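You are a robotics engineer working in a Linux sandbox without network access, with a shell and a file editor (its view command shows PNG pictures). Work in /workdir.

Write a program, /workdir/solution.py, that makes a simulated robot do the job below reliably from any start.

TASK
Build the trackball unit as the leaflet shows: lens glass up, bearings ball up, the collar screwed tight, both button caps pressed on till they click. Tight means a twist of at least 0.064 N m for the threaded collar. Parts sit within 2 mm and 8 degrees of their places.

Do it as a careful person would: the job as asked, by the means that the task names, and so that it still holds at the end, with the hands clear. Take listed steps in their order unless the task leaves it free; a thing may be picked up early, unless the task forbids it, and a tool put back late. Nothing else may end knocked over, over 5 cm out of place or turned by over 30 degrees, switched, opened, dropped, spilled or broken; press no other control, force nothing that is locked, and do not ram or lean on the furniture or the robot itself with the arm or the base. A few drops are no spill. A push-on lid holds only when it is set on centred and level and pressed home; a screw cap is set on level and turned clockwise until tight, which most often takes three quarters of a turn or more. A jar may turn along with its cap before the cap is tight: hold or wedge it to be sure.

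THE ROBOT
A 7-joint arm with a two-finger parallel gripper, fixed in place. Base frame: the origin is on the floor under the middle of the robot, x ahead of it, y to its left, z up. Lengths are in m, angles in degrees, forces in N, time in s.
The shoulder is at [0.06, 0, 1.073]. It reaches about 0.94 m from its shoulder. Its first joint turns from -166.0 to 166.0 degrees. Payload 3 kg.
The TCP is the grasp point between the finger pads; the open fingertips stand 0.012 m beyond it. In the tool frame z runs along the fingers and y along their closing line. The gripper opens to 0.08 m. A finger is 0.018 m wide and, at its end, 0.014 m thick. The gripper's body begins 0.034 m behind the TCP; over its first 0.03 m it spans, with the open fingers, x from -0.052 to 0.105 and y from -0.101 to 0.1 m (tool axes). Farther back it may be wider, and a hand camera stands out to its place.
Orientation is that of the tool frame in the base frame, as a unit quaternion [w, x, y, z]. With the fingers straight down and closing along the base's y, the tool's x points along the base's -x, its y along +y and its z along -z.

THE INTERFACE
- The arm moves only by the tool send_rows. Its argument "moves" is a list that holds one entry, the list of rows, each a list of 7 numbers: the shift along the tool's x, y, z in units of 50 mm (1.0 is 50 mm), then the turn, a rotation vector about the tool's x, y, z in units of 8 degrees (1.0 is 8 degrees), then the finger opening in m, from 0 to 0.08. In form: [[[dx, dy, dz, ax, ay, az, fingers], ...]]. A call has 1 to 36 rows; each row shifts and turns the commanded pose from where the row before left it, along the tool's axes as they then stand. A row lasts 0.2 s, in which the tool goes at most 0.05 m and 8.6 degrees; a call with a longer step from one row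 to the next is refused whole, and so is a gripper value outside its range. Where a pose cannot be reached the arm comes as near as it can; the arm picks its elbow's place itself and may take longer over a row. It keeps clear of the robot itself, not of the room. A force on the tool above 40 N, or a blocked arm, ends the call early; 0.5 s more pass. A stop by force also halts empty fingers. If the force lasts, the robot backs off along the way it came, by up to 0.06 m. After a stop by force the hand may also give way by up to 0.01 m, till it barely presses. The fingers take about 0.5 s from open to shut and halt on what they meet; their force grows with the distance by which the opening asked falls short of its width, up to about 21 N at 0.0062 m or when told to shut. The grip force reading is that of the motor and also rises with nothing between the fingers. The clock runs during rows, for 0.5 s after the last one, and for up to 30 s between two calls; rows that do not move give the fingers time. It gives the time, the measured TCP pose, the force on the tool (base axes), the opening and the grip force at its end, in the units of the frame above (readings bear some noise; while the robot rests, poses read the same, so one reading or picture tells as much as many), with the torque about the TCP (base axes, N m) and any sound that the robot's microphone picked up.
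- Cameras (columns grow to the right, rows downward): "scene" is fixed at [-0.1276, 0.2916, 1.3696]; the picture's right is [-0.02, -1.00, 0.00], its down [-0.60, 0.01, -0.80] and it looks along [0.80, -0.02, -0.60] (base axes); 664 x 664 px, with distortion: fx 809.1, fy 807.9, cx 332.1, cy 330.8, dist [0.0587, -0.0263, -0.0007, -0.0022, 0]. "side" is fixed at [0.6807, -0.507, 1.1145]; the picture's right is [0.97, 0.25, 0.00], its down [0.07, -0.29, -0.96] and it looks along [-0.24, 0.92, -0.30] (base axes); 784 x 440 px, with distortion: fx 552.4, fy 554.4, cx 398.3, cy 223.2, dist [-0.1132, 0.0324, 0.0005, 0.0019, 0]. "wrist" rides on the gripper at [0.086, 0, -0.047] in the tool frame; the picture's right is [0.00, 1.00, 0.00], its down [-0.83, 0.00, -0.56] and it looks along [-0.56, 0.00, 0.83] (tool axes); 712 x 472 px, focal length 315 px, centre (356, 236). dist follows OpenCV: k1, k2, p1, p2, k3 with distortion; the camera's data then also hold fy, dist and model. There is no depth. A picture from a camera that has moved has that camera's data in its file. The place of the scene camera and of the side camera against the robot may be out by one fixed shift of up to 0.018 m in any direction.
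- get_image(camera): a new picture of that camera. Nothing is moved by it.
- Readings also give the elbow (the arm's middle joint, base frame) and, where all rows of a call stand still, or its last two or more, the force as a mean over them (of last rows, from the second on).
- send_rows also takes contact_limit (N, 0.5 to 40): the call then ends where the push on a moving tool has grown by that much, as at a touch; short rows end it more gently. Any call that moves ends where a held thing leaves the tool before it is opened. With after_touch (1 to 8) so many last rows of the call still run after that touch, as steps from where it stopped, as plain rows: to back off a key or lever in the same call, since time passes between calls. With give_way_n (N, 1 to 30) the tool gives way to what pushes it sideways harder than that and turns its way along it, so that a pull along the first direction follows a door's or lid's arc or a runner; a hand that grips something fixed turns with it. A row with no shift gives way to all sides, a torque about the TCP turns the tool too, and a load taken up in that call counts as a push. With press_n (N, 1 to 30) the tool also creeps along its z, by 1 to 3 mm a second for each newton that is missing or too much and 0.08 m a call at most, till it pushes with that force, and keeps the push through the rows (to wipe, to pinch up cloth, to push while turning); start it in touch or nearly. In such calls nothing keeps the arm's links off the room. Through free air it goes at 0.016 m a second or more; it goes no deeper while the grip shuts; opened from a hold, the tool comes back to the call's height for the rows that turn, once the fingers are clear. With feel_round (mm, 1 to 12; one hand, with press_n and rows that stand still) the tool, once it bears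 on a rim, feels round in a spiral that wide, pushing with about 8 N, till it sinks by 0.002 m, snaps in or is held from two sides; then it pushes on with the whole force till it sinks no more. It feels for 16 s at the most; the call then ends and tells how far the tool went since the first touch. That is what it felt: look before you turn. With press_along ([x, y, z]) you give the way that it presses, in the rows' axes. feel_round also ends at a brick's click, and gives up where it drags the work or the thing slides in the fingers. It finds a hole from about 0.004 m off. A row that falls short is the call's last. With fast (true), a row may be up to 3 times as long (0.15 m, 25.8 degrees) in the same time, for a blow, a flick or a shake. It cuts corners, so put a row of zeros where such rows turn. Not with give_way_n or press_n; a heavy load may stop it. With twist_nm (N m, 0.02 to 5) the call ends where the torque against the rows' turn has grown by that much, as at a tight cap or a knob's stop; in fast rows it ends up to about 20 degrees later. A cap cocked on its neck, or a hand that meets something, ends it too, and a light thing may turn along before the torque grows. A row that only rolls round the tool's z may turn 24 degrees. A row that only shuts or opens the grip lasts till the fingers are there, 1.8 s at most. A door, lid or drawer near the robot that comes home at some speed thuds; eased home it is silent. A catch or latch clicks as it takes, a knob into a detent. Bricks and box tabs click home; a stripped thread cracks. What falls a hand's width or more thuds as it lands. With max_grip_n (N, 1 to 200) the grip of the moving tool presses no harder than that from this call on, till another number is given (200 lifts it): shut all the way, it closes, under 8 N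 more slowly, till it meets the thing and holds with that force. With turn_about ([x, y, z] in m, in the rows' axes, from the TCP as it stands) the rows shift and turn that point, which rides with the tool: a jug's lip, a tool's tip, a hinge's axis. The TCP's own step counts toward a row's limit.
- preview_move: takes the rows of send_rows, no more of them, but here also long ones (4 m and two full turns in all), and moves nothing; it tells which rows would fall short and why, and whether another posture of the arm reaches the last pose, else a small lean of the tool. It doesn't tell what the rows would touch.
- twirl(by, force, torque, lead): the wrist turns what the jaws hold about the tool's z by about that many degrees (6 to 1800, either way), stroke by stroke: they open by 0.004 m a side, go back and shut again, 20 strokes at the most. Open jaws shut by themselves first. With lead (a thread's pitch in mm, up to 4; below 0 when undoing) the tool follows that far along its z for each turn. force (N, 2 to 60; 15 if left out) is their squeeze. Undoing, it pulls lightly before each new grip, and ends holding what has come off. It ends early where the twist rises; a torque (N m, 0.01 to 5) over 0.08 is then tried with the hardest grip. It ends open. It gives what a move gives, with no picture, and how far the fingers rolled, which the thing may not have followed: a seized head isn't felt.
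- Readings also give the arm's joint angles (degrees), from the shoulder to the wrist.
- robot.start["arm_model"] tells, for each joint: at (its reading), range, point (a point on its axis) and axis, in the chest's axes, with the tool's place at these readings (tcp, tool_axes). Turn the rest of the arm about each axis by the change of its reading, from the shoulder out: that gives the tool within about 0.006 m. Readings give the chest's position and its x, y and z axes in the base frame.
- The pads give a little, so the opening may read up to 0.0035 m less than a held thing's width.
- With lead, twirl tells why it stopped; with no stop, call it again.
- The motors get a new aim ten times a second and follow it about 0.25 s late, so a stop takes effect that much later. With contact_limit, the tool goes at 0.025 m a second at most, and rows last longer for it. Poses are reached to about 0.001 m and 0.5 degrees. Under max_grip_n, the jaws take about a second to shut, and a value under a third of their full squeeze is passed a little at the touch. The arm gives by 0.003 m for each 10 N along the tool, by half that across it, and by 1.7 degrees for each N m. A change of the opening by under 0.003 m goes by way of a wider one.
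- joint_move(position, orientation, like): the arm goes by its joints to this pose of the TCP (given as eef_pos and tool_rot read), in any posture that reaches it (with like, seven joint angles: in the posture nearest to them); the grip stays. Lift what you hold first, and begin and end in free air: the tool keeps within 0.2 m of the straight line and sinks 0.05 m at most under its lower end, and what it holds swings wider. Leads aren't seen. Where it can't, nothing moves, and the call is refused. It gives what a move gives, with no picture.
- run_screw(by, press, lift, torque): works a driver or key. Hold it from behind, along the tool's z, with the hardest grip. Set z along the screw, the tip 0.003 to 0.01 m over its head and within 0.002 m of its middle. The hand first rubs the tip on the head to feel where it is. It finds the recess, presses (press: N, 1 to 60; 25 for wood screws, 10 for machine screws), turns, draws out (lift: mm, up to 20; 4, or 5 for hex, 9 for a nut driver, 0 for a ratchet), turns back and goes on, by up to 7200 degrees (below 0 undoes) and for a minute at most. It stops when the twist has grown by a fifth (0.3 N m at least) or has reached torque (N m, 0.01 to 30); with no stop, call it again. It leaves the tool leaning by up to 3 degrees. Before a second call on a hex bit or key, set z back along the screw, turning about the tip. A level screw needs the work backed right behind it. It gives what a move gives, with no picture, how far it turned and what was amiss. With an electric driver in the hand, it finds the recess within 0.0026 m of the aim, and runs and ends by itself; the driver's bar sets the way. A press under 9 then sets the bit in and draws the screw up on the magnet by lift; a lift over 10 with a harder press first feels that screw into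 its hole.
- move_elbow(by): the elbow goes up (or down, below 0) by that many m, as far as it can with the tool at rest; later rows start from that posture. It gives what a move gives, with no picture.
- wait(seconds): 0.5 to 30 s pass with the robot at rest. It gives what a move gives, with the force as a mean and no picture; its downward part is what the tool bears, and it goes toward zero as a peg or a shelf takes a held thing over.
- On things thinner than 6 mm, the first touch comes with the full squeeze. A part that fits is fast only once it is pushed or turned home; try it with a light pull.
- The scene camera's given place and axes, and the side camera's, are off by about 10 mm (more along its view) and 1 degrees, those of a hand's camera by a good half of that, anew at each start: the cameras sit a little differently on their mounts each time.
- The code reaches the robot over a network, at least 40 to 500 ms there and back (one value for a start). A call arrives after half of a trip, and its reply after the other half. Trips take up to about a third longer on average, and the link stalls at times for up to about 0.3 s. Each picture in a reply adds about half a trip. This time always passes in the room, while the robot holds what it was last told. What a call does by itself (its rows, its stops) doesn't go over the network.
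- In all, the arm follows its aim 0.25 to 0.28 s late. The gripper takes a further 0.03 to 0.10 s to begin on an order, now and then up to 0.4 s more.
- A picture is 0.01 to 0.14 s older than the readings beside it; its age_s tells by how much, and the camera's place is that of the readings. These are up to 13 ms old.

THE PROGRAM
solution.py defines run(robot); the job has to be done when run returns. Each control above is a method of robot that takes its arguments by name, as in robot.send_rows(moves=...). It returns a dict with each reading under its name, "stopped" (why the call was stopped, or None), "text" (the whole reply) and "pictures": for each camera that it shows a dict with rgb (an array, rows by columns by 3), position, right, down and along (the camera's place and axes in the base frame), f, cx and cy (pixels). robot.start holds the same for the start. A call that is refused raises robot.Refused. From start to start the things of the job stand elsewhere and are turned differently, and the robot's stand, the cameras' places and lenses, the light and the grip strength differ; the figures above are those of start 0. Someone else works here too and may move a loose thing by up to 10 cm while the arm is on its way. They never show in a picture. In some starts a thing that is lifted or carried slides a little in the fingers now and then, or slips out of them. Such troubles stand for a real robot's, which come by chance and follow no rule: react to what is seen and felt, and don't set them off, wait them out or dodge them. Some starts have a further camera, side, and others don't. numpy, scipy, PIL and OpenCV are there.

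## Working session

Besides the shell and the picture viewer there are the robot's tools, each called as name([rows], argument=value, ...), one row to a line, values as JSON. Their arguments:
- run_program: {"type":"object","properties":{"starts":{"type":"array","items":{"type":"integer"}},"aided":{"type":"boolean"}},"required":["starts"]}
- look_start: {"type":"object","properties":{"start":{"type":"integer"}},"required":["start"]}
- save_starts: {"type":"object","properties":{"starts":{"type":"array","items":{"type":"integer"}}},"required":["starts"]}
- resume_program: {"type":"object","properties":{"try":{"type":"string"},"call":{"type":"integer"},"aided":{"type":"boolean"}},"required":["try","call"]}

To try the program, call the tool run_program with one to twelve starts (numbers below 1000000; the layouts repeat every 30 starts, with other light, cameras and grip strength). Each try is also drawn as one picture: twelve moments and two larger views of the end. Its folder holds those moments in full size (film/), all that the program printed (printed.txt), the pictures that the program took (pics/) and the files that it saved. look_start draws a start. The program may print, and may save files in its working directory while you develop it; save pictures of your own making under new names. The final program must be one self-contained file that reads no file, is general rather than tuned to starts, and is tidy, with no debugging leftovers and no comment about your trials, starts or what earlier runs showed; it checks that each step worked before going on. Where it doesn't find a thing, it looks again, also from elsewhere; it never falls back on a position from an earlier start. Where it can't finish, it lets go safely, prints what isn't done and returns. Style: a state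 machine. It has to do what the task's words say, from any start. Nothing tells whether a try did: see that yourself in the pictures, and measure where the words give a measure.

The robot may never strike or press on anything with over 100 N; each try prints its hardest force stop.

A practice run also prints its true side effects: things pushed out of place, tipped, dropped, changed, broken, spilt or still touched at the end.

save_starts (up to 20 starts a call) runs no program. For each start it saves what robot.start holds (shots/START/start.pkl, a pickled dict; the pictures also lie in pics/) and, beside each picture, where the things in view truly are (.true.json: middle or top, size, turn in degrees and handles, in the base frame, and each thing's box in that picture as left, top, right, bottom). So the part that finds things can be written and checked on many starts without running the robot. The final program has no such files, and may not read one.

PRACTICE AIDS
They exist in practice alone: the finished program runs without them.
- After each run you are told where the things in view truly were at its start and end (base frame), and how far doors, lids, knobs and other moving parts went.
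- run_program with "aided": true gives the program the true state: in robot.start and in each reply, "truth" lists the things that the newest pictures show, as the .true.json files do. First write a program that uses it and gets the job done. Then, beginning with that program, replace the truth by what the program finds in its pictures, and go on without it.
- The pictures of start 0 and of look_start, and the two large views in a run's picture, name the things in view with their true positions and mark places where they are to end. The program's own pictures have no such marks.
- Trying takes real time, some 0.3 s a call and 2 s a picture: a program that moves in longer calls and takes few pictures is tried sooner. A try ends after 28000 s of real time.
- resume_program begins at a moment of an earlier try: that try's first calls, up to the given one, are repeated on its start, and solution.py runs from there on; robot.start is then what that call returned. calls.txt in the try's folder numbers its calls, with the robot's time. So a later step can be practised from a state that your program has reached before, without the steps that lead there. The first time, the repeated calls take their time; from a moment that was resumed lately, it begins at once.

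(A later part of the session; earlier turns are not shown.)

```bash
cd /workdir; cat src/40_world.py src/50_plan.py
```

```text
# ---------------------------------------------------------------- what is where, and what fits between

def shell(x, y, z, spacing):
    """Points on the faces of a box."""
    ticks = [np.linspace(*span, int(np.ceil(np.ptp(span) / spacing)) + 1) for span in (x, y, z)]
    points = box(*ticks)
    return points[((points == points.min(0)) | (points == points.max(0))).any(1)]


FINGER = np.vstack([shell((-9, 9), (0, 14), (-9, 12), 3.1),
                    *[shell((-10, 10), (2, 14 + 0.48 * (-z - 9)), (z, z), 5) for z in (-15, -21, -27, -33)]])
HAND_BODY = np.vstack([shell((-22, 22), (-102, 102), (-60, -34), 10), shell((-32, 32), (-102, 102), (-105, -62), 16),
                       shell((-52, -30), (-25, 25), (-90, -48), 10), shell((30, 85), (-12, 12), (-100, -66), 14),
                       shell((-21, 21), (-13, 13), (-26, 0), 9) @ CAMERA_AXES.T + CAMERA_PLACE,
                       shell((-48, 75), (-75, 75), (-170, -108), 25), shell((-55, 55), (-55, 55), (-290, -170), 30)])
BODY_MARGIN = 3.0


def prism_distance(local, half, corner):
    beyond = abs(local) - half
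    side = beyond[:, :2] + corner
    outward = flat(np.maximum(side, 0)) + np.minimum(side.max(1), 0) - corner
    return np.hypot(np.maximum(outward, 0), np.maximum(beyond[:, 2], 0)) + np.minimum(np.maximum(outward, beyond[:, 2]), 0)


def distance_to(thing, points):
    """Distances from a thing's surface, negative inside it."""
    local = thing.local(points)
    if thing.kind is LEAFLET:
        x, y, z = local.T
        front, back = (LEAFLET_LEAN * z - y - 2) * 0.866, y - 196 + 0.17 * z
        beyond = np.c_[abs(x) - 210, np.maximum.reduce([front, back, z - 266])]
        return flat(np.maximum(beyond, 0)) + np.minimum(beyond.max(1), 0)
    if thing.kind is TRAY:
        outward = prism_distance(local * [1, 1, 0], np.array([*TRAY.half, 1000]), 7)
        rim = np.c_[abs(outward + 2) - 2, local[:, 2] - TRAY.height]
        return np.minimum(flat(np.maximum(rim, 0)) + np.minimum(rim.max(1), 0),
                          np.maximum(outward, local[:, 2] - TRAY_FLOOR))
    return np.min([prism_distance(local - middle, half, corner) for middle, half, corner in thing.kind.prisms], axis=0)


@dataclass
class World:
    table: float = NOMINAL_TABLE
    leaflet: Thing = None
    tray: Thing = None
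    stand: Thing = None
    foot: Thing = None
    top_view: TopView = None
    loose: list = field(default_factory=list)
    fitted: list = field(default_factory=list)   # the parts that are on the foot, in its frame

    @property
    def mounted(self):
        return [part.carried(self.foot.p, self.foot.R) for part in self.fitted if self.foot]

    @property
    def things(self):
        fixed = [self.leaflet, self.tray, self.stand, self.foot]
        return [thing for thing in fixed if thing] + self.loose + self.mounted

    def without(self, thing):
        return replace(self, loose=[other for other in self.loose if other is not thing])

    def parts(self, kind):
        return [thing for thing in self.loose if thing.kind is kind]

    def hiding(self, view, thing, load=None):
        """The bodies that may stand between the camera and a thing."""
        eye, level, bodies = view.camera()[0], max(thing.bottom, thing.sunk) + 2, []
        for other in self.things + ([load.carried(view.tcp, view.tool_axes)] if load else []):
            itself = other.kind is thing.kind and (thing.kind.count == 1 or flat(other.middle - thing.middle) < 9)
            if itself or other.kind in (TRAY, STAND):
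                continue
            for body in other.bodies:
                over = body[:, 2].min() > level and flat(body.mean(0) - thing.p) < thing.kind.half.max()
                before = body[:, 2].max() > level and flat(body.mean(0) - eye) < flat(thing.middle - eye) - 3
                if over or before:
                    bodies.append(body)
        return bodies

    def floor_under(self, kind, view, pixel):
        """The level on which a part stands that shows at this pixel."""
        def over(thing, level, inset):
            place = view.on_level(pixel, self.table + level + kind.height / 2)
            return thing and (abs(thing.local(place)[:2]) < thing.kind.half - inset).all()

        if kind is BOARD and over(self.stand or self.tray, BOARD_STAND, 3):
            return self.table + BOARD_STAND
        if over(self.foot, PLATE_TOP, 3):
            return self.table + PLATE_TOP
        return self.table + (TRAY_FLOOR if over(self.tray, TRAY_FLOOR, 5) else 0)

    @property
    def screens(self):
        """The bodies behind which loose parts may hide."""
        return [body for thing in [self.leaflet, *self.mounted] for body in thing.bodies] + self.foot.bodies[1:]

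    def missing(self, kind):
        return kind.count - sum(part.kind is kind for part in self.fitted + self.loose)

    def update(self, views, held=None):
        """Enters the loose parts that these pictures show and strikes those that are gone; returns the seen ones."""
        hidden, seen = self.screens + (held.bodies if held else []), []
        for kind in PARTS:
            known = self.parts(kind)
            room = self.missing(kind) + len(known) - bool(held and held.kind is kind)
            found = find_parts(views, kind, self.floor_under, hidden, known) if room > 0 else []
            found = [new for new in found if self.top_view.on_table(new.p)]
            ranked = [(new.score + any(same_spot(old, new) for old in known), new) for new in found]
            for old in known:
                matches = [patch_match(view, old, view.open_pixels(hidden)) for view in views]
                matches = [match for match in matches if match is not None]
                gone = len(matches) >= min(len(views), 2) > 0 and max(matches) < 0.15
                if not gone and not any(same_spot(old, new) for new in found):
                    ranked.append((0.5, old))
            kept = [thing for _, thing in sorted(ranked, key=lambda entry: -entry[0])[:room]]
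            self.loose = [thing for thing in self.loose if thing.kind is not kind] + kept
            seen += [thing for thing in kept if thing in found]
            hidden = hidden + [body for thing in kept if thing in found or kind is COLLAR for body in thing.bodies]
        return seen

    def enter_tumbled(self, views, kind, instead_of=None):
        """Enters a part that leans or lies on something, if the pictures show that better; returns it or None."""
        others = self.without(instead_of)
        alike = [part for part in self.mounted if part.kind is kind]
        masked = [body for thing in [self.leaflet, *alike, *others.loose] for body in thing.bodies]
        part = find_tumbled(views, kind, masked, others.hiding)
        if not part or not self.top_view.on_table(part.p) or instead_of and part.score < instead_of.score + 0.12:
            return None
        rim = part.at(kind.points)
        if replace(others, table=-np.inf).distance(rim).min() > 3 and abs(wrap(part.tilt, -45, 90)) < 25:
            part = replace(settled(part, self.table), score=part.score)   # there is nothing that it could lean on
        self.loose = others.loose + [part]
        return part

    def distance(self, points, limit=40.0):
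        """Least distance of each point from the table or any thing, up to limit."""
        least = np.minimum(points[:, 2] - self.table, limit)
        for thing in self.things:
            size = np.linalg.norm([*thing.kind.half, thing.kind.height / 2]) + limit
            near = ((points - thing.middle) ** 2).sum(1) < size ** 2
            if near.any():
                least[near] = np.minimum(least[near], distance_to(thing, points[near]))
        return least

    def clearance(self, pose, opening, load=None):
        """Free space round the hand and its load (a thing in its frame); negative if it cannot be there."""
        return self.space(pose, opening, load) if pose.spare_reach() >= 5 else -50

    def space(self, pose, opening, load):
        """The same, reach aside. Space under the fingers counts tenfold, as heights are known better than places."""
        finger = FINGER + [0, opening / 2, 0]
        close = [finger, finger * [1, -1, 1]] + ([load.at(load.kind.points[::2])] if load else [])
        close = np.vstack(close) @ pose.R.T + pose.p
        room = self.distance(close).min()
        if 0 < room < 10:
            room = min(10 * room, self.distance(close + 9 * room * UP).min())
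        return min(room, self.distance(HAND_BODY @ pose.R.T + pose.p).min() - BODY_MARGIN)

    def route(self, start, goal, opening, load=None):
        """Way points that pass over everything, from above start to above goal; None if there are none."""
        def raised(pose, height):
            finger = FINGER + [0, opening / 2, 0]
            points = np.vstack([finger, HAND_BODY] + ([load.at(load.kind.points)] if load else []))
            return pose.shifted(UP * max(0, self.table + height - (points @ pose.R[2] + pose.p[2]).min()))

        def free(way):
            poses = [pose for a, b in zip(way, way[1:]) for pose in a.steps_to(b, 15, 8)]
            least = min(8, *(self.space(end, opening, load) - 1 for end in (way[0], way[-1])))
            reach = min(2, start.spare_reach() - 2)
            return least > -1 and all(pose.spare_reach() > reach and self.space(pose, opening, load) >= least
                                      for pose in poses)

        def drawn_in(pose, back, upright):
            pose = pose.shifted(-polar(min(back, max(0, flat(pose.p - SHOULDER) - 480)), azimuth(pose.p)))
            return replace(pose, pitch=0) if upright else pose

        options = itertools.product((58, 85, 115, 160, 220), (0, 50, 110, 180), (False, True))
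        for height, back, upright in sorted(options, key=sum):
            ends = [raised(pose, height) for pose in (start, goal)]
            way = [ends[0], *(drawn_in(pose, back, upright) for pose in ends), ends[1]]
            if free(way):
                return way
        return None

    def viewpoints(self, target, distance, best_pitch):
        """Poses, one for each yaw that allows it, from which the hand camera has a free view of target."""
        poses, pitches = [], sorted((0, 20, 35, 50, -10), key=lambda pitch: abs(pitch - best_pitch + 3))
        in_the_way = replace(self, foot=None) if flat(target - self.foot.p) < 30 else self
        for turn in range(-105, 196, 15):
            for pitch, off_axis in itertools.product(pitches, (0, -15, -27)):
                pose = Pose(np.zeros(3), azimuth(target) + turn, pitch)
                ray = pose.R @ CAMERA_AXES @ [0, np.sin(np.radians(off_axis)), np.cos(np.radians(off_axis))]
                pose = pose.shifted(target - distance * ray - pose.R @ CAMERA_PLACE)
                sight = target - ray * np.arange(45, distance, 8)[:, None]
                if (ray[2] < -0.6 and pose.p[2] > self.table + 70 and in_the_way.distance(sight).min() > 6
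                        and self.clearance(pose, 80) > 10):
                    poses.append(pose)
                    break
        return poses

    def free_spots(self, near):
        """Places on the bare table, well within reach, with the roomiest and nearest first."""
        top = self.top_view
        bare = ndimage.distance_transform_edt(top.bare_table) * top.CELL
        spots, bare = top.points[::6, ::6].reshape(-1, 3) * [1, 1, 0] + UP * self.table, bare[::6, ::6].ravel()
        usable = (bare > 36) & (abs(flat(spots - SHOULDER) - 600) < 130)
        spots, bare = spots[usable], bare[usable]
        room = replace(self, table=-np.inf).distance(spots + UP * 8, limit=80)
        merit = np.minimum(room, bare + 15) - 0.05 * flat(spots - near)
        return [spots[k] for k in np.argsort(-merit) if room[k] > 40]


# ---------------------------------------------------------------- the leaflet's steps, and grasps for them

@dataclass(eq=False)
class Step:
    """One part and its place; heights are over the underside of the foot."""
    kind: Kind
    at: np.ndarray            # its place on the foot
    home: float               # height of its underside when it is in place
    entry: float              # height at which it meets what guides it
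    release: float            # height at which it is let go
    tips: float               # height of the fingertips over its underside while it is held
    tool_yaws: tuple = tuple(range(0, 360, 15))   # in the foot's frame; the first is preferred if only two
    offset: float = 0.0       # the fingers keep this much farther from the foot's middle than the part

    def goal(self, foot, z=None):
        return Thing(self.kind, foot.at(self.at + UP * (self.home if z is None else z)), foot.R)


CARRIER_TOP = BOSS_TOP + BOARD.height + CARRIER.height
MIDDLE = np.zeros(3)
PITCHES = (-22, -10, 0, 10, 20, 30, 45)   # at these the hand stays clear of the table
STEPS = (
    Step(BOARD, MIDDLE, BOSS_TOP, PIN_TOP, BOSS_TOP + 3.2, -2.5),
    Step(CARRIER, MIDDLE, CARRIER_TOP - 14, PIN_TOP, CARRIER_TOP - 14, 4),
    Step(LENS, MIDDLE, 28.4, CARRIER_TOP, 35, 6),
    *[Step(BEARING, at, 33.3, CARRIER_TOP, 35.6, 5.5, (bearing_of(at) + 180, bearing_of(at)), 2) for at in POCKETS],
    Step(BALL, MIDDLE, 44.2, 48, 44.2, 9),
    Step(COLLAR, MIDDLE, PLATE_TOP, CARRIER_TOP, 20.5, 22),
    *[Step(kind, at, 16.8, 23, 16.8, 5, (bearing_of(at) + 180, bearing_of(at))) for kind, at in zip(CAPS, SWITCHES)],
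)


@dataclass
class Transfer:
    """Where the hand takes a thing, and where it lets it go."""
    thing: Thing
    grasp: Pose
    opening: float
    release: Pose


def width_across(thing, yaw):
    """The width between fingers that close on a thing at this yaw; the foot is held by its boss."""
    return np.ptp(thing.at(BOSS if thing.kind is FOOT else thing.kind.points) @ polar(1, yaw + 90))


def pinch(place, tips, yaw, pitch=0.0, aside=0.0):
    """The pose with the fingers round place and their lowest corner at the height tips."""
    pose = Pose(np.zeros(3), yaw, pitch)
    corners = np.array([[-9, 0, 12], [9, 0, 12]]) @ pose.R.T
    lead = pose.R @ [np.clip(aside - pitch / 5, -9, 9), 0, 12]
    return pose.shifted([*(place - lead)[:2], tips - corners[:, 2].min()]).unwound()


def tip_height(world, thing, wanted):
    """The height of the fingertips round a thing; they reach below it only where it is on the stand."""
    on_stand = world.stand and thing.bottom > world.stand.top - 2 and flat(thing.p - world.stand.p) < 15
    return thing.bottom + (wanted if on_stand else max(wanted, 0.2))


def grasp_room(world, thing, pose):
    """Free space round a grasp, and the opening to come in with."""
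    for gap in (12, 6):
        opening = width_across(thing, pose.yaw) + gap
        room = world.without(thing).clearance(pose, opening)
        if room > 2:
            break
    return min(room, gap), opening


def mount_poses(world, step, margin=3):
    """The tool poses at which a step can be done, each with its merit."""
    goal, poses = step.goal(world.foot, step.release), []
    others = replace(world, foot=None, fitted=[])
    outward = world.foot.R @ step.at / max(np.linalg.norm(step.at), 1)
    for rank, yaw in enumerate(step.tool_yaws):
        pose = pinch(goal.p + step.offset * outward, goal.p[2] + step.tips, world.foot.yaw + yaw)
        room = min(others.clearance(pose, width_across(goal, pose.yaw) + 8), pose.spare_reach() - 5)
        if room > margin:
            liked = -20 * rank if len(step.tool_yaws) == 2 else -abs(pose.yaw - azimuth(pose.p)) / 30
            poses.append((min(room, 15) + liked, pose))
    return poses


def plan_mounting(world, step, thing):
    """The best way to take a thing straight to its place, or None."""
    if thing.tilt > 10:
        return None
    goal, places = step.goal(world.foot), mount_poses(world.without(thing), step)
    rooms, plans = {}, []
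    for merit, place in places:
        if thing.kind in KEYED:
            yaws = [place.yaw + thing.yaw - goal.yaw + half for half in ((0, 180) if thing.kind in CAPS else (0,))]
        else:
            yaws = range(0, 360, 10)
        for yaw in yaws:
            aside = rot_z(yaw - place.yaw) @ (place.p - goal.p)
            grasp = pinch(thing.p + aside, tip_height(world, thing, step.tips), yaw)
            key = tuple(np.round([*grasp.p, grasp.yaw], 1))
            if key not in rooms:
                rooms[key] = grasp_room(world, thing, grasp)
            room, opening = rooms[key]
            if room > 1:
                plans.append((merit + 3 * room - abs(grasp.yaw - place.yaw) / 40, Transfer(thing, grasp, opening, place)))
    return max(plans, key=lambda plan: plan[0])[1] if plans else None


def grip_flaw(thing, pose):
    """How far the fingers are from meeting a thing squarely, as a slope that friction has to bear."""
    local = (thing.at(thing.kind.skin) - pose.p) @ pose.R
    beyond_pads = np.maximum(abs(local[:, 0]) - 9, local[:, 2] - 12)
    held, near = local[beyond_pads < -0.7], local[beyond_pads < 1.3]
    if len(held) < 6:
        return np.inf
    across, spots = held[:, 1], held[:, ::2]
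    skew = KDTree(spots[across > across.max() - 0.25]).query(spots[across < across.min() + 0.25])[0].min()
    return max(skew / max(np.ptp(across), 1), (np.ptp(near[:, 1]) - np.ptp(across)) / 4)


def holds(world, thing):
    """Ways to hold a thing however it rests: (cost, what pinch takes, pitch to let go at).

    One that leans, lies or is upside down is best held so that the wrist can right it.
    """
    leans = 10 < thing.tilt < 170
    heading = bearing_of(thing.R[:, 2]) if leans else thing.yaw
    lowest = tip_height(world, thing, -3 if thing.kind is BOARD else 1.3)
    levels = sorted({max(thing.middle[2] - depth, lowest) for depth in (10, 6, 4, 2.5, 1, -1.5)})
    for turn, pitch, aside, tips in itertools.product(range(0, 360, 15), PITCHES, (0, -6, 6, -11, 11), levels):
        cost, end = abs(pitch) / 5 + abs(aside) + tips - levels[0], pitch
        if thing.tilt > 10 and (turn % 180 == 0 or not leans and thing.kind not in CAPS):
            righted = np.clip(pitch + (thing.tilt if turn == 180 else -thing.tilt), PITCHES[0], PITCHES[-1])
            left = thing.tilt - abs(righted - pitch)
            if left < 27 or (thing.tilt > 135 and left < 117):
                cost, end = cost + left / 4 - 60, righted
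        if abs(aside - pitch / 5) < 11.5:
            place = thing.at(UP * 8.5) if thing.kind in SMALL and abs(thing.tilt - 90) < 45 else thing.middle
            yield cost, (place, tips, heading + turn, pitch, aside), end


def moving_grasps(world, thing, count):
    """Grasps good enough to carry a thing to another spot: (pose, opening, pitch to let go at); best first."""
    grasps = []
    for cost, hold, end in sorted(holds(world, thing), key=lambda hold: hold[0]):
        grasp = pinch(*hold)
        flaw = grip_flaw(thing, grasp) if grasp.spare_reach() > 5 else np.inf
        room, opening = grasp_room(world, thing, grasp) if flaw < 0.4 else (0, 0)
        if room > 0.5:
            grasps.append((cost + 30 * flaw - 2 * min(room, 6) - min(grasp.spare_reach(), 25) / 5, grasp, opening, end))
        if len(grasps) == count:
            break
    return [grasp[1:] for grasp in sorted(grasps, key=lambda grasp: grasp[0])]


def plan_move(world, step, thing, tried=0):
    """A way to put a thing, stood up if it lies, on a spot from which it can go on; or None.

    The more ways have been tried, the farther down the list of grasps it begins.
    """
    others, grasps = world.without(thing), moving_grasps(world, thing, 30)
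    grasps = grasps[3 * tried % max(len(grasps), 1):] + grasps
    for (grasp, opening, pitch), spot in itertools.product(grasps[:6], others.free_spots(thing.p)[:60:6]):
        load = thing.within(grasp.p, grasp.R)
        for turn in sorted(range(-180, 180, 30), key=abs):
            release = Pose(np.zeros(3), grasp.yaw + turn + azimuth(spot) - azimuth(thing.p), pitch)
            turned = load.carried(release.p, release.R)
            lowest = min(turned.bottom, (FINGER @ release.R[2]).min() - 0.3)
            release = release.shifted([*(spot - turned.middle)[:2], spot[2] - lowest]).unwound()
            put = settled(load.carried(release.p, release.R), spot[2])
            after = replace(others, loose=others.loose + [put])
            if others.clearance(release, opening) > 0.5 and (
                    plan_mounting(after, step, put) if put.tilt < 10 else
                    any(first.pitch != last for first, _, last in moving_grasps(after, put, 1))):
                return Transfer(thing, grasp, opening, release)
    return None


def foot_suits(world, margin=4):
    """Whether the hand can do every step with the foot where it is; loose parts will be gone by then."""
    bare = replace(world, loose=[])
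    return all(len(mount_poses(bare, step, margin)) >= (10 if len(step.tool_yaws) > 2 else 1) for step in STEPS[::-1])


def plan_foot_shift(world, lengths, margin):
    """The smallest slide of the foot after which it suits, or None."""
    foot, inward = world.foot, azimuth(world.foot.p) + 180
    others, rim = replace(world, foot=None, fitted=[], table=-np.inf), slab(64, 38, 16, (0, 8))
    rim = np.vstack([rim + share * (np.roll(rim, 1, 0) - rim) for share in np.arange(0, 1, 0.05)])
    options = itertools.product(lengths, (0, -20, 20, -45, 45, -70, 70), (0, -13, 13, -26, 26))
    for length, side, turn in sorted(options, key=lambda option: option[0] + abs(option[2]) / 2 + abs(option[1]) / 20):
        shift = polar(length, inward + side)
        way = [foot.moved(shift * share, rot_z(turn * share)) for share in np.linspace(0.1, 1, 10)]
        after = replace(world, foot=way[-1])
        if min(others.distance(stage.at(rim)).min() for stage in way) < 4 or not foot_suits(after, margin):
            continue
        for pitch, yaw in itertools.product((0, -10, 10, 20), sorted(range(-90, 195, 15), key=abs)):
            grasp = pinch(foot.p, foot.p[2] + PLATE_TOP + 1.5, azimuth(foot.p) + yaw, pitch)
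            release = grasp.turned(turn, foot.p).shifted(shift)
            if world.clearance(grasp, 54) > 1 and after.clearance(release, 54) > 1:
                return Transfer(foot, grasp, 54, release)
    return None
```

```bash
cd /workdir; cat src/60_hand.py
```

```text
# ---------------------------------------------------------------- looking and carrying

SLIDING = freedoms([(0.5, 0, 0), (0, 0.05, 0), (0, 0, 1.5)], [(0, 0.7, 0), (0, 0, 0.7)])   # in the tool's axes
SWINGING = freedoms([(1, 0, 0), (0, 0.05, 0), (0, 0, 2)], [(0, 10, 0), (0, 0, 1)])
SLIGHTLY = freedoms([(3, 0, 0), (0, 3, 0)], [(0, 0, 3)])
SQUEEZE = {BOARD: 14, BALL: 16, COLLAR: 14}


def fit_load(views, load):
    """The held part as these pictures show it, and whether it has slid or swung far."""
    views = [view.in_tool_frame() for view in views]
    steady = fit(views, load, SLIDING, (4, 2, 2))
    guesses = [load.moved(UP * z) for z in (0, 2, 4, 7, -2, -5)]
    guesses += [load.moved(turn=rot_y(angle)) for angle in (-35, -20, 20, 35) if load.kind is not BALL]
    slid = best_fit(views, guesses, ways=SLIDING if load.kind is BALL else SWINGING, reaches=(4, 3, 2, 2))
    apart = np.linalg.norm(slid.at(load.kind.points) - steady.at(load.kind.points), axis=1).max()
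    return (slid, True) if slid.score > steady.score + 0.1 and apart > 1.5 else (steady, False)


class Hand:
    """The arm and its camera at work among the things of the world."""

    def __init__(self, robot):
        self.robot = robot
        self.arm = Arm(robot)
        self.world = World()
        self.optics = Optics()
        self.load = None        # the held part, in the tool's frame
        self.load_width = 0.0

    @property
    def held(self):
        return self.load.carried(self.arm.p, self.arm.axes)

    @property
    def holding(self):
        return bool(self.load) and self.arm.width > max(3, self.load_width - 7)

    @property
    def upright_pitch(self):
        """The tool's pitch at which the held part is upright."""
        axis = self.load.R[:, 2]
        return np.degrees(np.arctan2(axis[0], -axis[2]))

    def picture(self):
        return View(self.robot.get_image(camera="wrist")["pictures"]["wrist"], self.arm.reply, self.optics)

    def refit(self, views, thing, ways=ON_LEVEL, reaches=(5, 3, 2, 2)):
        return fit(views, thing, ways, reaches, partial(self.world.hiding, thing=thing, load=self.load))

    def travel(self, goal, opening=None):
        """Goes over everything to a pose, setting the fingers on the way, and comes down warily."""
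        arm = self.arm
        arm.aim_here()
        way = self.world.route(arm.aim, goal, max(arm.width, opening or 0), self.load)
        if way is None:
            raise Trouble("there is no free way")
        if opening:
            arm.glide(way[0])
            arm.opening = min(opening, 80)
        pace = 16 if self.load else 40
        if way[-1].p[2] < goal.p[2] + 5:
            arm.glide(*way, goal, shift=pace, rest=2)
        else:
            arm.glide(*way, shift=pace, rest=1)
            arm.glide(goal, shift=5, rest=2, contact_limit=6)

    def straighten(self):
        """Gives a twisted arm its plain posture back, high over the table."""
        if self.arm.twisted:
            heading = azimuth(self.arm.p)
            home = Pose(around_robot(470, heading, self.world.table + 190), heading)
            with suppress(Trouble):
                self.travel(home)
            self.arm.untwist(home)

    def look_from(self, pose, opening=None):
        self.straighten()
        self.travel(pose, opening)
        return self.picture()

    def inspect(self, target, turns, distance, pitch=20):
        """Pictures of a spot from sides that are about these angles apart."""
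        poses = self.world.viewpoints(target, distance, pitch) or self.world.viewpoints(target, distance + 90, pitch)
        if not poses:
            return []

        def nearest(yaw):
            return min(poses, key=lambda pose: abs(wrap(pose.yaw - yaw)))

        first = min(poses, key=lambda pose: abs(pose.yaw - self.arm.aim.yaw) / 10 + sum(
            abs(wrap(nearest(pose.yaw + turn).yaw - pose.yaw - turn)) for turn in turns))
        chosen = {pose.yaw: pose for pose in (nearest(first.yaw + turn) for turn in turns)}
        order = sorted(chosen, reverse=bool(self.arm.aim.yaw > np.mean(list(chosen))))
        return [self.look_from(chosen[yaw]) for yaw in order]

    def take(self, transfer):
        """Grips a thing after a last look at it."""
        arm, thing, grasp = self.arm, transfer.thing, transfer.grasp
        tips = (FINGER @ grasp.R[2]).min()
        above = grasp.at_height(thing.top + 10 - tips)
        view = self.look_from(above, transfer.opening)
        visible = view.open_pixels(self.world.hiding(view, thing))
        in_sight = thing.kind is FOOT or patch_match(view, thing, visible) is not None
        seen = self.refit([view], thing, reaches=(7, 4, 2, 2)) if in_sight else thing
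        self.world = self.world.without(thing)
        if seen.score < 0.3 or flat(seen.p - thing.p) > 4:
            raise Trouble(f"the {thing.kind.name} is not where it was")
        turn = wrap(seen.yaw - thing.yaw) if thing.kind in KEYED else 0
        grasp = grasp.turned(turn, thing.middle).shifted(seen.middle - thing.middle)
        arm.glide(grasp.at_height(above.p[2] - 5))
        on_floor = grasp.p[2] + tips < thing.bottom + 0.5 < self.world.table + BOARD_STAND - 2
        if arm.lower(grasp.p[2] - on_floor, limit=4) and arm.p[2] > grasp.p[2] + 2:
            raise Trouble("the fingers met something")
        if on_floor:
            arm.grip(0, 5)
        arm.grip(0, SQUEEZE.get(thing.kind, 20))
        if not -3.5 - 3 * (thing.tilt > 10) < arm.width - width_across(seen, grasp.yaw) < 1.5 + (thing.tilt > 10):
            raise Trouble(f"the fingers did not get the {thing.kind.name}")
        across = arm.axes[:, 1]
        seen = seen.moved(across * ((arm.p - seen.middle) @ across))
        if thing.kind in CAPS and thing.tilt < 10:
            seen = seen.moved(turn=rot_z(wrap(bearing_of(across) - bearing_of(seen.R[:, 1]), -45, 90)))
        self.load, self.load_width = seen.within(arm.p, arm.axes), arm.width

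    def check_load(self, view):
        """Measures how the held part sits, since it may have slid; returns whether it was made out."""
        arm, here = self.arm, self.arm.aim
        if not self.holding:
            raise Trouble(f"the {self.load.kind.name} has left the fingers")
        seen, slid = fit_load([view], self.load)
        self.note(" load", seen.score, slid, seen.p - self.load.p, seen.tilt)
        if slid or seen.score < 0.4:
            # What lies behind the part may feign or hide its outline, so it is looked at against another background.
            arm.glide(here.shifted(45 * UP), shift=8, rest=2)
            views = [view, self.picture()]
            arm.glide(here, shift=8, rest=2)
            seen, slid = fit_load(views[0 if slid else 1:], self.load)
            self.note(" load again", seen.score, slid, seen.p - self.load.p, seen.tilt)
        if seen.score > 0.4:
            self.load = seen
        return seen.score > 0.4

    def pose_for(self, goal, yaw):
        """The tool pose, near this yaw, that brings the held part upright onto goal."""
        pose = Pose(np.zeros(3), yaw, np.clip(self.upright_pitch, -12, 12))
        if goal.kind in KEYED:
            period = 180 if goal.kind in CAPS else 360
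            miss = goal.yaw - self.load.carried(pose.p, pose.R).yaw
            pose = pose.turned(wrap(miss, -period / 2, period), pose.p)
        return pose.shifted(goal.p - pose.R @ self.load.p)

    def let_go(self):
        """Opens the fingers and lifts them clear; returns the part as it was left."""
        part, self.load = self.held, None
        self.arm.grip(self.arm.width + (6 if part.kind in SMALL else 10))
        self.arm.rise_to(part.top + 24)
        return part

    def set_down(self, release):
        """Puts the held part on the table, from a pose at which it touches that, after a look at the spot."""
        arm, table = self.arm, self.world.table
        view = self.look_from(release.shifted(58 * UP))
        self.check_load(view)
        self.world.update([view], self.held)
        if replace(self.world, table=-np.inf).clearance(release, arm.width + 10, self.load) < 0.5:
            raise Trouble("the spot is not free")
        arm.glide(release.shifted(24 * UP), shift=5, rest=2, contact_limit=4)
        lowest = min(self.held.bottom + 0.7, (FINGER @ arm.axes[2]).min() + arm.p[2] + 1)
        if arm.lower(arm.p[2] - lowest + table - 1.4, limit=3) and self.held.bottom > table + 15:
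            raise Trouble("the spot is not free")
        self.world.loose.append(settled(self.let_go(), table))
```

```bash
cd /workdir; cat src/70_task.py; cat src/dev_tail.py
```

```text
# ---------------------------------------------------------------- the state machine

SEATED = freedoms([(0.4, 0, 0), (0, 0.4, 0), (0, 0, 3)], 2 * np.eye(3))
NEARBY = box(np.arange(-2, 2.01, 0.1), np.arange(-1.5, 1.51, 0.1), (0,))   # in the tool's axes
PATIENCE = 16  # setbacks borne in one step


def likeliest(expected, misses):
    """The place near the expected pose at which a part is likeliest to go in, given where it did not."""
    places = expected.p + NEARBY @ expected.R.T
    odds = np.exp(-(NEARBY[:, 0] / 0.8) ** 2 - (NEARBY[:, 1] / 0.55) ** 2)
    for miss in misses:
        odds *= 1 - 0.8 * np.exp(-(flat(places - miss) / 0.45) ** 2)
    return places[odds.argmax()]


def is_home(part, goal, slack=1.0):
    """Whether a measured part is at its goal; slack widens the tolerances."""
    off = part.within(goal.p, goal.R)
    errors = (flat(off.p) / 1.6, off.p[2] / 1.4, -off.p[2] / 2.5, off.tilt / 6, abs(off.yaw) / 7)
    return part.score > 0.35 and max(errors) < slack


class Builder(Hand):
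    """Each state is a method that returns the next state."""

    def __init__(self, robot):
        super().__init__(robot)
        self.heading = work_heading(robot.start["pictures"]["scene"])
        self.overview = []
        self.target = None      # the loose part that is due
        self.place = None       # the tool pose planned for putting it in
        self.last_seen = None   # where that part was last
        self.pressed = False    # whether the cap that is due has been pressed from above
        self.setbacks = 0

    @property
    def step(self):
        return STEPS[len(self.world.fitted)]

    def run(self, state):
        while state and self.setbacks <= PATIENCE:
            try:
                state = state()
            except Exception as trouble:   # a refused call or a failed computation is a setback like any other
                print(f"{state.__name__}: {trouble}")
                self.setbacks += 1
                state = self.recover
        if state:
            self.give_up()

    # -------- getting to know the table

    def find_work(self):
        """Looks about with the hand camera if the fixed one does not show the parts."""
        self.straighten()
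        self.arm.rise_to(NOMINAL_TABLE + 300)
        for turn in (0, 45, -45, 90, -90):
            if self.heading is None:
                self.arm.glide(Pose(around_robot(480, turn, 1050), turn, -6), rest=2)
                self.heading = work_heading(self.robot.get_image(camera="wrist")["pictures"]["wrist"])
        if self.heading is None:
            raise Trouble("the parts are not in sight")
        return self.survey

    def survey(self):
        """Looks over the table from all sides and enters what stands there."""
        heading, world, self.heading = self.heading, self.world, None
        poses = [*[Pose(around_robot(510, heading + turn, 1000), heading + turn, -6) for turn in (-25, 0, 25)],
                 Pose(around_robot(560, heading + 20, 910), heading + 110, 30),
                 *[Pose(around_robot(610, heading + turn, 905), heading + turn + 180, 48) for turn in (20, 0, -20)],
                 Pose(around_robot(560, heading - 20, 910), heading - 110, 30)]
        views = self.overview = []
        for pose in poses:
            self.arm.move(pose, rest=2)
            views.append(self.picture())
        self.optics.table_colour = commonest_colour(views[3:])
        leaflet = find_leaflet(views, calibrate_on_features(views, self.optics.mount), world.table)
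        if not leaflet:
            raise Trouble("the leaflet is not in sight")
        hidden = leaflet.bodies
        top = TopView(views, around_robot(680, azimuth(leaflet.p), 0), world.table + 12, hidden)
        feet = [foot.moved(turn=rot_z(half)) for foot in top.rectangles(FOOT, world.table) for half in (0, 180)]
        foot = best_fit(views, feet, hidden_by=hidden, reaches=(6, 4, 3, 2))
        tray = best_fit(views, top.rectangles(TRAY, world.table), hidden_by=hidden + foot.bodies, reaches=(6, 4, 3, 2))
        self.note("found", leaflet.score, foot.score, tray.score)
        if foot.score < 0.25:
            raise Trouble("the foot is not in sight")
        world.leaflet, world.top_view, world.foot, world.tray, self.heading = leaflet, top, foot, tray, heading
        world.update(views)
        for board in world.parts(BOARD):
            if board.bottom > world.table + BOARD_STAND - 2:
                world.stand = Thing(STAND, board.p - UP * STAND.height)
        return self.calibrate

    def calibrate(self):
        """Measures the foot from close by, and with it the table's height and the camera's seat."""
        world = self.world
        views = self.inspect(world.foot.middle, (0, 90, 180, 270), 160)
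        foot = self.refit(views, world.foot, UPRIGHT, (8, 5, 3, 2))
        if foot.score < 0.3:
            world.foot = None
            raise Trouble("the foot is not where it was")
        world.foot = foot
        foot, *loose = calibrate_on_edges(views + self.overview, [foot, *world.loose], world.hiding)
        feet = [self.refit(views, foot.moved(turn=rot_z(half)), reaches=(2, 2)) for half in (0, 180)]
        self.note("feet", foot.score, feet[0].score, feet[1].score)
        foot = max(feet, key=lambda foot: foot.score)
        rise = foot.p[2] - world.table
        world.foot, world.table = foot, foot.p[2]
        world.loose = [new.moved(UP * (old.p[2] + rise - new.p[2])) for old, new in zip(world.loose, loose)]
        return self.place_foot

    def place_foot(self):
        """Slides the bare foot a little if the hand cannot do every step where it stands."""
        if self.world.fitted or foot_suits(self.world):
            return self.find_part
        short, long = (15, 30, 45), (60, 80)
        shifts = (plan_foot_shift(self.world, *option) for option in ((short, 9), (short, 5), (long, 9), (long, 5)))
        transfer = next(filter(None, shifts), None)
        if not transfer:
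            return self.find_part
        self.take(transfer)
        turned = self.arm.aim.turned(transfer.release.yaw - transfer.grasp.yaw, transfer.grasp.p)
        self.arm.glide(turned.shifted(transfer.release.p - transfer.grasp.p), shift=4, turn=2.5)
        self.world.foot = settled(self.let_go(), self.world.table)
        self.setbacks += 1
        return self.examine_foot

    # -------- one step of the leaflet

    def find_part(self):
        """Measures the part that is due from close by."""
        world, kind = self.world, self.step.kind
        if not world.parts(kind):
            return self.search
        thing = min(world.parts(kind), key=lambda thing: (thing.tilt > 10, flat(thing.p - world.foot.p)))
        self.last_seen = thing.middle
        turns = (0, 90, 180) if thing.tilt > 10 else (0, 90)
        views = self.inspect(thing.middle, turns, 130 + 2 * kind.half.max(), pitch=0 if kind is LENS else 20)
        seen = [new for new in world.update(views) if new.kind is kind and flat(new.middle - thing.middle) < 25]
        self.target = seen[0] if seen else None
        self.note("target", [(new.score, new.tilt) for new in seen])
        if not seen:
            world.loose = world.without(thing).loose
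        if not seen or self.setbacks and seen[0].score < 0.8:
            self.target = world.enter_tumbled(views, kind, instead_of=self.target) or self.target
        if self.target and (self.target.tilt <= 10 or thing.tilt > 10):
            return self.pick
        self.setbacks += 1
        return self.find_part

    def pick(self):
        """Takes the part; if it cannot go straight to its place, puts it on a better spot first."""
        thing = self.target
        transfer = plan_mounting(self.world, self.step, thing)
        if transfer:
            self.place = transfer.release
            self.take(transfer)
            return self.insert
        transfer = plan_move(self.world, self.step, thing, tried=max(0, self.setbacks - 5))
        if not transfer:
            raise Trouble(f"the {thing.kind.name} cannot be gripped where it is")
        self.take(transfer)
        self.set_down(transfer.release)
        self.setbacks += 1
        return self.find_part

    def insert(self):
        """Brings the held part over its place, measures both, and lowers it."""
        arm, step, world = self.arm, self.step, self.world
        hover = 38 if step.kind in CAPS else 6
        self.last_seen = step.goal(world.foot).middle
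        self.travel(self.pose_for(step.goal(world.foot, step.entry + hover), self.place.yaw))
        for _ in range(4):
            view = self.picture()
            if not self.check_load(view) or abs(self.upright_pitch) > 14:
                raise Trouble(f"the {step.kind.name} is askew in the fingers")
            guide = self.refit([view], world.mounted[1] if step.kind in (*SMALL, BALL) else world.foot, SLIGHTLY)
            if guide.score < 0.3:
                raise Trouble("the foot is not where it was")
            goal = step.goal(replace(guide, p=np.array([*guide.p[:2], world.table])), step.entry)
            if self.press_on(goal) if step.kind in CAPS else self.peck(goal):
                return self.tighten if step.kind is COLLAR else self.release
            arm.rise_to(arm.p[2] + self.sunk_by() + hover)
        raise Trouble(f"the {step.kind.name} does not go in")

    def sunk_by(self):
        """How far the held part is below the height at which it meets its guide."""
        return self.world.table + self.step.entry - self.held.p[2]

    def peck(self, goal):
        """Dips the held part lightly at its place, again and again, until it goes in; returns whether it did."""
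        arm, misses = self.arm, []
        for _ in range(6):
            entry = self.pose_for(goal, self.place.yaw)
            arm.settle(replace(entry, p=likeliest(entry, misses) + 0.3 * UP), within=0.5)
            went_in = self.ease_down(entry)
            self.note("peck", went_in, (arm.p - entry.p) @ entry.R, arm.force @ entry.R)
            if went_in:
                return True
            if goal.kind in SMALL:
                # The picture gave the part's line of sight; the touch tells where on that line it is.
                sight = self.load.p - CAMERA_PLACE
                self.load = self.load.moved(-self.sunk_by() * sight / sight[2])
            misses.append(arm.p)
            arm.glide(arm.aim.at_height(arm.p[2] + max(self.sunk_by(), 0) + 3))
        return False

    def ease_down(self, entry):
        """Lowers the held part in steps too short to push it hard; returns whether it got in."""
        arm, small, depth = self.arm, self.step.kind in SMALL, self.step.entry - self.step.release
        while self.sunk_by() < min(depth - 0.5, 5):
            self.note("   down", (arm.p - entry.p) @ entry.R, arm.force @ entry.R)
            delicate = small and self.sunk_by() < 3
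            if arm.force[2] > (LIGHT_TOUCH if delicate else 4):
                return not delicate and self.sunk_by() > depth - 1.5
            arm.glide(arm.aim.shifted(-UP * min(1.3 if small else 1.7, depth - self.sunk_by() + 0.3)), rest=3)
        if depth > 5:
            arm.lower(arm.p[2] + self.sunk_by() - depth - (self.step.kind is not BOARD), limit=4)
        return self.sunk_by() > depth - (2.6 if self.step.kind is COLLAR else 1.5)

    def press_on(self, goal):
        """Sets the held cap on its switch and presses; returns whether it went onto the switch."""
        arm, entry = self.arm, self.pose_for(goal, self.place.yaw)
        arm.clicked = self.pressed = False
        arm.settle(entry.shifted(UP), within=0.35)
        arm.lower(entry.p[2] - self.step.entry + self.step.home - 1, limit=4)
        self.note("lowered", self.sunk_by(), (arm.p - entry.p) @ entry.R)
        if not arm.clicked:
            arm.send([[0] * 7] * 2, press_n=15, feel_round=3)
            arm.aim_here()
        self.note("press", arm.clicked, self.sunk_by(), (arm.p - entry.p) @ entry.R, arm.reply["stopped"])
        return arm.clicked or self.sunk_by() > 3.5

    def press_home(self):
        """Presses with shut fingers on the cap that sits on its switch but has not clicked."""
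        arm, cap = self.arm, self.step.goal(self.world.foot)
        self.travel(pinch(cap.p, cap.top + 12, self.place.yaw))
        arm.grip(0, 20)
        arm.lower(arm.p[2] - 14, limit=4)
        arm.send([[0] * 7] * 10, press_n=20)
        arm.aim_here()
        self.note("pressed", arm.clicked, arm.p[2] - 12 - cap.top, arm.force)
        arm.rise_to(cap.top + 40)
        arm.grip(60)
        self.pressed = True
        return self.examine_foot

    def tighten(self):
        """Screws the collar down stroke by stroke."""
        arm, world = self.arm, self.world
        grasp = Pose(world.foot.at(UP * 51), 0)
        yaws = azimuth(grasp.p) + np.arange(-100, 195, 6.0)
        others = replace(world, foot=None, fitted=[])
        spans = ndimage.label([others.clearance(replace(grasp, yaw=yaw), 64) > 5 for yaw in yaws])[0]
        if not spans.any():
            raise Trouble("there is no room to turn the collar")
        yaws = yaws[spans == np.bincount(spans)[1:].argmax() + 1]
        if not self.load:
            self.travel(replace(grasp, yaw=yaws[-1]), 64)
        self.load = None
        for _ in range(int(1800 / max(np.ptp(yaws), 60)) + 1):
            arm.grip(64)
            arm.roll(arm.aim.yaw - yaws[-1], pace=22)
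            arm.settle(replace(grasp, yaw=yaws[-1]), within=0.5)
            arm.grip(0, SQUEEZE[COLLAR])
            stopped = arm.roll(np.ptp(yaws), pace=12, press_n=3, twist_nm=0.07)
            self.note("stroke", np.ptp(yaws), arm.aim.yaw - yaws[0], arm.p[2] - grasp.p[2], arm.width, stopped)
            if stopped and self.twists_tight(arm.aim.yaw - yaws[0]):
                self.load = self.step.goal(world.foot).within(arm.p, arm.axes)
                return self.release
        raise Trouble("the collar does not get tight")

    def twists_tight(self, room):
        """Turns on in small steps, as far as there is room; returns whether the collar got tight."""
        twists = []
        while sum(twists[-2:]) < 2 * 0.14 and len(twists) < min(room, 45) / 1.5:
            self.arm.send([[0, 0, 0, 0, 0, 1.5 / 8, 0]])
            twists.append(self.arm.twist)
        self.arm.aim_here()
        self.note("twists", twists)
        return sum(twists[-2:]) >= 2 * 0.14 or len(twists) > 20 and np.mean(twists[-10:]) > 0.095

    def measure(self, views, step):
        """A step's part as the pictures show it at, or a little over, its place."""
        guesses = [step.goal(self.world.foot, step.home + high) for high in (0, 2.5, 5.5, 9)]
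        if step.kind in SMALL:
            guesses = [replace(guess, sunk=guess.top - (1.5 if step.kind is LENS else 7)) for guess in guesses]
        seen = max((self.refit(views, guess, SEATED, (4, 3, 2, 2)) for guess in guesses), key=lambda part: part.score)
        self.note("seen", seen.within(guesses[0].p, guesses[0].R).p, seen.tilt, wrap(seen.yaw - guesses[0].yaw), seen.score)
        return replace(seen, sunk=-np.inf)

    def release(self):
        """Lets the part go and looks whether it sits in its place."""
        world, step = self.world, self.step
        self.let_go()
        view = self.picture()
        turns = (0, -7, -15, -25) if step.kind is COLLAR else (0,)
        foot = best_fit([view], [world.foot.moved(turn=rot_z(turn)) for turn in turns], ways=SLIGHTLY,
                        hidden_by=world.hiding(view, world.foot) + step.goal(world.foot).bodies)
        self.note("foot", foot.p - world.foot.p, wrap(foot.yaw - world.foot.yaw), foot.score)
        if foot.score > 0.4:
            world.foot = foot
        if is_home(self.measure([view], step), step.goal(world.foot)) and (self.arm.clicked or step.kind not in CAPS):
            return self.next_step
        self.setbacks += 1
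        return self.examine_foot

    def next_step(self):
        self.world.fitted.append(self.step.goal(Thing(FOOT, np.zeros(3))))
        self.setbacks, self.arm.clicked, self.pressed = 0, False, False
        return self.find_part if len(self.world.fitted) < len(STEPS) else self.finish

    def finish(self):
        with suppress(Trouble, self.robot.Refused):
            self.arm.rise_to(self.world.table + 160)
        print("The trackball unit is built.")

    # -------- when something has gone wrong

    def recover(self):
        """Frees the hand, then sees how things stand."""
        arm = self.arm
        arm.aim_here()
        if self.load and self.load.kind is not FOOT:
            arm.grip(0)
            if self.holding:
                return self.put_aside
            self.last_seen = np.array([*arm.p[:2], self.world.table + 10])
        self.load = None
        arm.grip(arm.opening or arm.width + 8)
        return self.examine_foot if self.world.foot and self.heading is not None else self.find_work

    def put_aside(self):
        """Sets the held part down on a free spot."""
        arm, world = self.arm, self.world
        pitch = np.clip(self.upright_pitch if -47 < self.upright_pitch < 70 else arm.aim.pitch, PITCHES[0], PITCHES[-1])
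        for spot, turn in itertools.product(world.free_spots(arm.p)[:60:6], (0, 45, -45, 90, -90)):
            pose = Pose(np.zeros(3), azimuth(spot) + turn, pitch)
            part = self.load.carried(pose.p, pose.R)
            pose = pose.shifted([*(spot - part.middle)[:2], spot[2] - min(part.bottom, (FINGER @ pose.R[2]).min())])
            if world.clearance(pose.shifted(UP), arm.width + 10) > 3:
                self.set_down(pose)
                return self.examine_foot
        raise Trouble("there is no free spot")

    def examine_foot(self):
        """Measures the foot anew, and looks whether the part that is due is on it."""
        world, step = self.world, self.step
        views = self.inspect(world.foot.middle, (0, 90, 180), 170, pitch=0)
        foot = self.refit(views, world.foot, reaches=(8, 5, 3, 2))
        if foot.score < 0.55:
            guesses = [world.foot.moved([x, y, 0], rot_z(turn)) for x, y, turn in box((-7, 0, 7), (-7, 0, 7), (-8, 0, 8))]
            foot = max((self.refit(views, guess, reaches=(8, 6, 4, 2)) for guess in guesses), key=lambda foot: foot.score)
        self.note("foot", foot.p - world.foot.p, wrap(foot.yaw - world.foot.yaw), foot.score)
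        if foot.score < 0.42:
            world.foot = None
            raise Trouble("the foot is not where it was")
        world.foot = foot
        world.update(views)
        if not world.missing(step.kind):
            return self.place_foot if self.last_part_stays(views) else self.examine_foot
        part = self.measure(views, step)
        if part.score < 0.45:
            return self.find_part if world.enter_tumbled(views, step.kind) else self.search
        if step.kind is COLLAR:
            return self.tighten
        if step.kind not in CAPS:
            if is_home(part, step.goal(foot)):
                return self.next_step
        elif is_home(part, step.goal(foot), slack=2.5):
            if self.arm.clicked:
                return self.next_step
            if not self.pressed:
                return self.press_home
        self.target = part
        world.loose.append(part)
        return self.pick

    def last_part_stays(self, views):
        """Whether the part fitted last is still there; if it has been knocked or lifted off, it is due again."""
        world = self.world
        if not world.fitted or any(flat(part.middle - world.foot.p) < 25 + part.kind.half.max() for part in world.loose):
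            return True
        last = STEPS[len(world.fitted) - 1]
        if last.kind in (COLLAR, *CAPS) or self.measure(views, last).score > 0.25:
            return True
        world.fitted.pop()
        self.last_seen = None
        return False

    def search(self):
        """Looks for the part that is due: where it was last, then all over the table."""
        world, kind = self.world, self.step.kind
        centre = world.foot.p if self.last_seen is None else self.last_seen
        spots = [around_robot(radius, self.heading + turn, world.table)
                 for turn in (0, 22, -22, 44, -44) for radius in (480, 640, 800)]
        for spot in [centre, *sorted(filter(world.top_view.on_table, spots), key=lambda spot: flat(spot - centre))]:
            views = self.inspect(spot, (0, 120), 260)
            world.update(views)
            if not world.missing(kind) or world.enter_tumbled(views, kind):
                break
        if not world.parts(kind):
            raise Trouble(f"the {kind.name} is not to be found")
        return self.examine_foot

    def give_up(self):
        """Puts down what the hand holds, lifts it clear, and tells what is not done."""
        with suppress(Trouble, self.robot.Refused):
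            if self.holding and self.load.kind is not FOOT:
                self.arm.aim_here()
                self.put_aside()
        with suppress(Trouble, self.robot.Refused):
            self.arm.aim_here()
            self.arm.grip(self.arm.width + 8)
            self.arm.rise_to(self.world.table + 160)
        print("Not fitted:", ", ".join(step.kind.name for step in STEPS[len(self.world.fitted):]))


def run(robot):
    builder = Builder(robot)
    builder.run(builder.find_work)


# ======== development only
import pickle, time, io, base64, traceback, os
KINDS = {k.name: k for k in (FOOT, TRAY, STAND, LEAFLET, *PARTS)}
class _P(pickle.Pickler):
    def persistent_id(self, o): return o.name if isinstance(o, Kind) else None
    def reducer_override(self, o):
        if isinstance(o, type) and o.__name__ in ('Thing','World','Pose','Transfer','Optics','TopView'): return (str, (o.__name__,))
        if type(o).__name__ in ('Thing','World','Pose','Transfer','Optics','TopView'): return (dict, (dict(_cls=type(o).__name__, **o.__dict__),))
        return NotImplemented
class _U(pickle.Unpickler):
    def persistent_load(self, n): return KINDS[n]
def _rebuild(o, memo):
    if isinstance(o, dict):
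        if id(o) in memo: return memo[id(o)]
        d = {k: _rebuild(v, memo) for k, v in o.items() if k != '_cls'}
        if '_cls' in o:
            x = object.__new__(globals()[o['_cls']]); x.__dict__.update(d); memo[id(o)] = x; return x
        return d
    if isinstance(o, (list, tuple)): return type(o)(_rebuild(v, memo) for v in o)
    return o
def _dumps(o):
    f = io.BytesIO(); _P(f).dump(o); return f.getvalue()
def _loads(b): return _rebuild(_U(io.BytesIO(b)).load(), {})
def _fmt(w):
    if isinstance(w, (float, np.floating)): return f'{w:.2f}'
    if isinstance(w, np.ndarray): return str(w.round(2).tolist())
    return str(w)
class _Spy:
    def __init__(s, robot): s.r = robot; s.n = CALL0; s.start = robot.start; s.Refused = robot.Refused; s.pics = []; s.truth = {}; s.b = None; s.step = -1; s.rng = np.random.default_rng(int(robot.start['pictures']['scene']['rgb'].sum()) if not RESUME else 1); s.drops = set(s.rng.choice(10, FAULTS, replace=False, p=np.array(WEIGHTS) / sum(WEIGHTS)).tolist()); s.f = open('dev.log', 'w'); s.c = open('calls.log', 'w')
    def __getattr__(s, name):
        def call(**k):
            b = s.b; step = len(b.world.fitted) if hasattr(b, 'world') else 0; drop = False
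            if step != s.step: s.step = step; s.since = s.n
            if FAULTS and s.n - s.since > 420: raise KeyboardInterrupt
            if name == 'send_rows' and b.tag.startswith('insert') and b.load and step in s.drops and len(k['moves'][0]) > 6:
                s.drops.remove(step); rows = k['moves'][0]; drop = True
                i = len(rows) - 1 if s.rng.random() < 0.3 else int(s.rng.integers(4, len(rows)))
                rows = rows[:i] + [r[:6] + [min(b.arm.width + 9, 80) / 1000] for r in rows[i:i + 2]]; k = dict(k, moves=[rows])
            d = getattr(s.r, name)(**k); s.n += 1
            if drop: d['stopped'] = f'DROP at row {i}'
            if name == 'get_image':
                b = s.b; pic = dict(d['pictures'][k['camera']]); rgb = pic.pop('rgb')
                s.pics.append(dict(call=s.n, tag=b.tag, pic=pic, png=cv2.imencode('.webp', rgb[:, :, ::-1], [cv2.IMWRITE_WEBP_QUALITY, 101])[1].tobytes(), opening=b.arm.width, reply={a: b.arm.reply[a] for a in ('eef_pos','tool_rot','grip_width')}, truth=d.get('truth'), mount=b.optics.mount.copy(), table_colour=b.optics.table_colour, known=_dumps((replace(b.world, top_view=None), b.load))))
            else:
                ex = [l for l in d['text'].split('\n') if not l.split(':')[0] in ('time_s','eef_pos','tool_rot','wrist_force','wrist_torque','grip_width','finger_force','joint angles','elbow','chest position','chest axes',"joints allow a turn about the tool's z of")]
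                print(s.n, s.b.tag, len(k.get('moves', [[]])[0]), {a: v for a, v in k.items() if a not in ('moves', 'max_grip_n')}, d['time_s'], (np.array(d['eef_pos'])*1000).round(1).tolist(), d['wrist_force'], d['wrist_torque'], d['grip_width'], d['finger_force'], 'j', [round(d['joint angles'][j]) for j in (2, 4, 5)], ex, file=s.c, flush=True)
            if d.get('truth'): s.last = d['truth']
            return d
        return call
def run(robot):
    spy = _Spy(robot); t0 = time.time(); c0 = time.process_time()
    b = object.__new__(Builder); spy.b = b; b.tag = ''
    def note(*w): print(spy.n, b.tag, *map(_fmt, w), file=spy.f, flush=True)
    if RESUME:
        b.robot = spy; b.arm = Arm(spy); st = _loads(base64.b64decode(RESUME)); b.arm.__dict__.update(st.pop('_arm')); first = st.pop('_state'); b.__dict__.update(st); b.overview = []
    else:
        b.__init__(spy); first = 'find_work'
    b.note = note; snaps = {}
    def wrap_state(name):
        f = getattr(b, name)
        def g():
            k = len(b.world.fitted); b.tag = f'{name}:{STEPS[k].kind.name if k < len(STEPS) else "end"}{k}'
            st = {a: v for a, v in b.__dict__.items() if a not in ('robot', 'arm', 'overview') and not callable(v)}
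            st['world'] = replace(b.world, top_view=None); st['_arm'] = {a: v for a, v in b.arm.__dict__.items() if a not in ('robot', 'reply')}; st['_state'] = name
            snaps[spy.n] = _dumps(st); note(f'>> t={b.arm.reply["time_s"]} real={time.time()-t0:.0f} cpu={time.process_time()-c0:.0f}')
            try: return f()
            except Trouble as e: note('TROUBLE', e); raise
            except Exception as e: note('TROUBLE CRASH', traceback.format_exc()[-900:]); raise
        g.__name__ = name; setattr(b, name, g)
    for name in STATES: wrap_state(name)
    def spy_on(name):
        f = getattr(b, name)
        def g(*a, **k):
            old = b.load; r = f(*a, **k)
            if name == 'refit': note(' refit', r.kind.name, 'd', r.p - a[1].p, wrap(r.yaw - a[1].yaw), 's', r.score)
            elif b.load: note(' ' + name, b.load.p, b.load.R[:2, 2] * 57.3, b.load.yaw, 's', b.load.score, 'w', b.arm.width)
            return r
        setattr(b, name, g)
    for name in ('refit', 'take', 'check_load'): spy_on(name)
    try: b.run(getattr(b, first))
    except BaseException: print(traceback.format_exc()[-1500:])
    note('END', f'real={time.time()-t0:.0f}')
    pickle.dump(dict(pics=spy.pics, snaps=snaps, top=_dumps(b.world.top_view)), open('log.pkl', 'wb'))
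```

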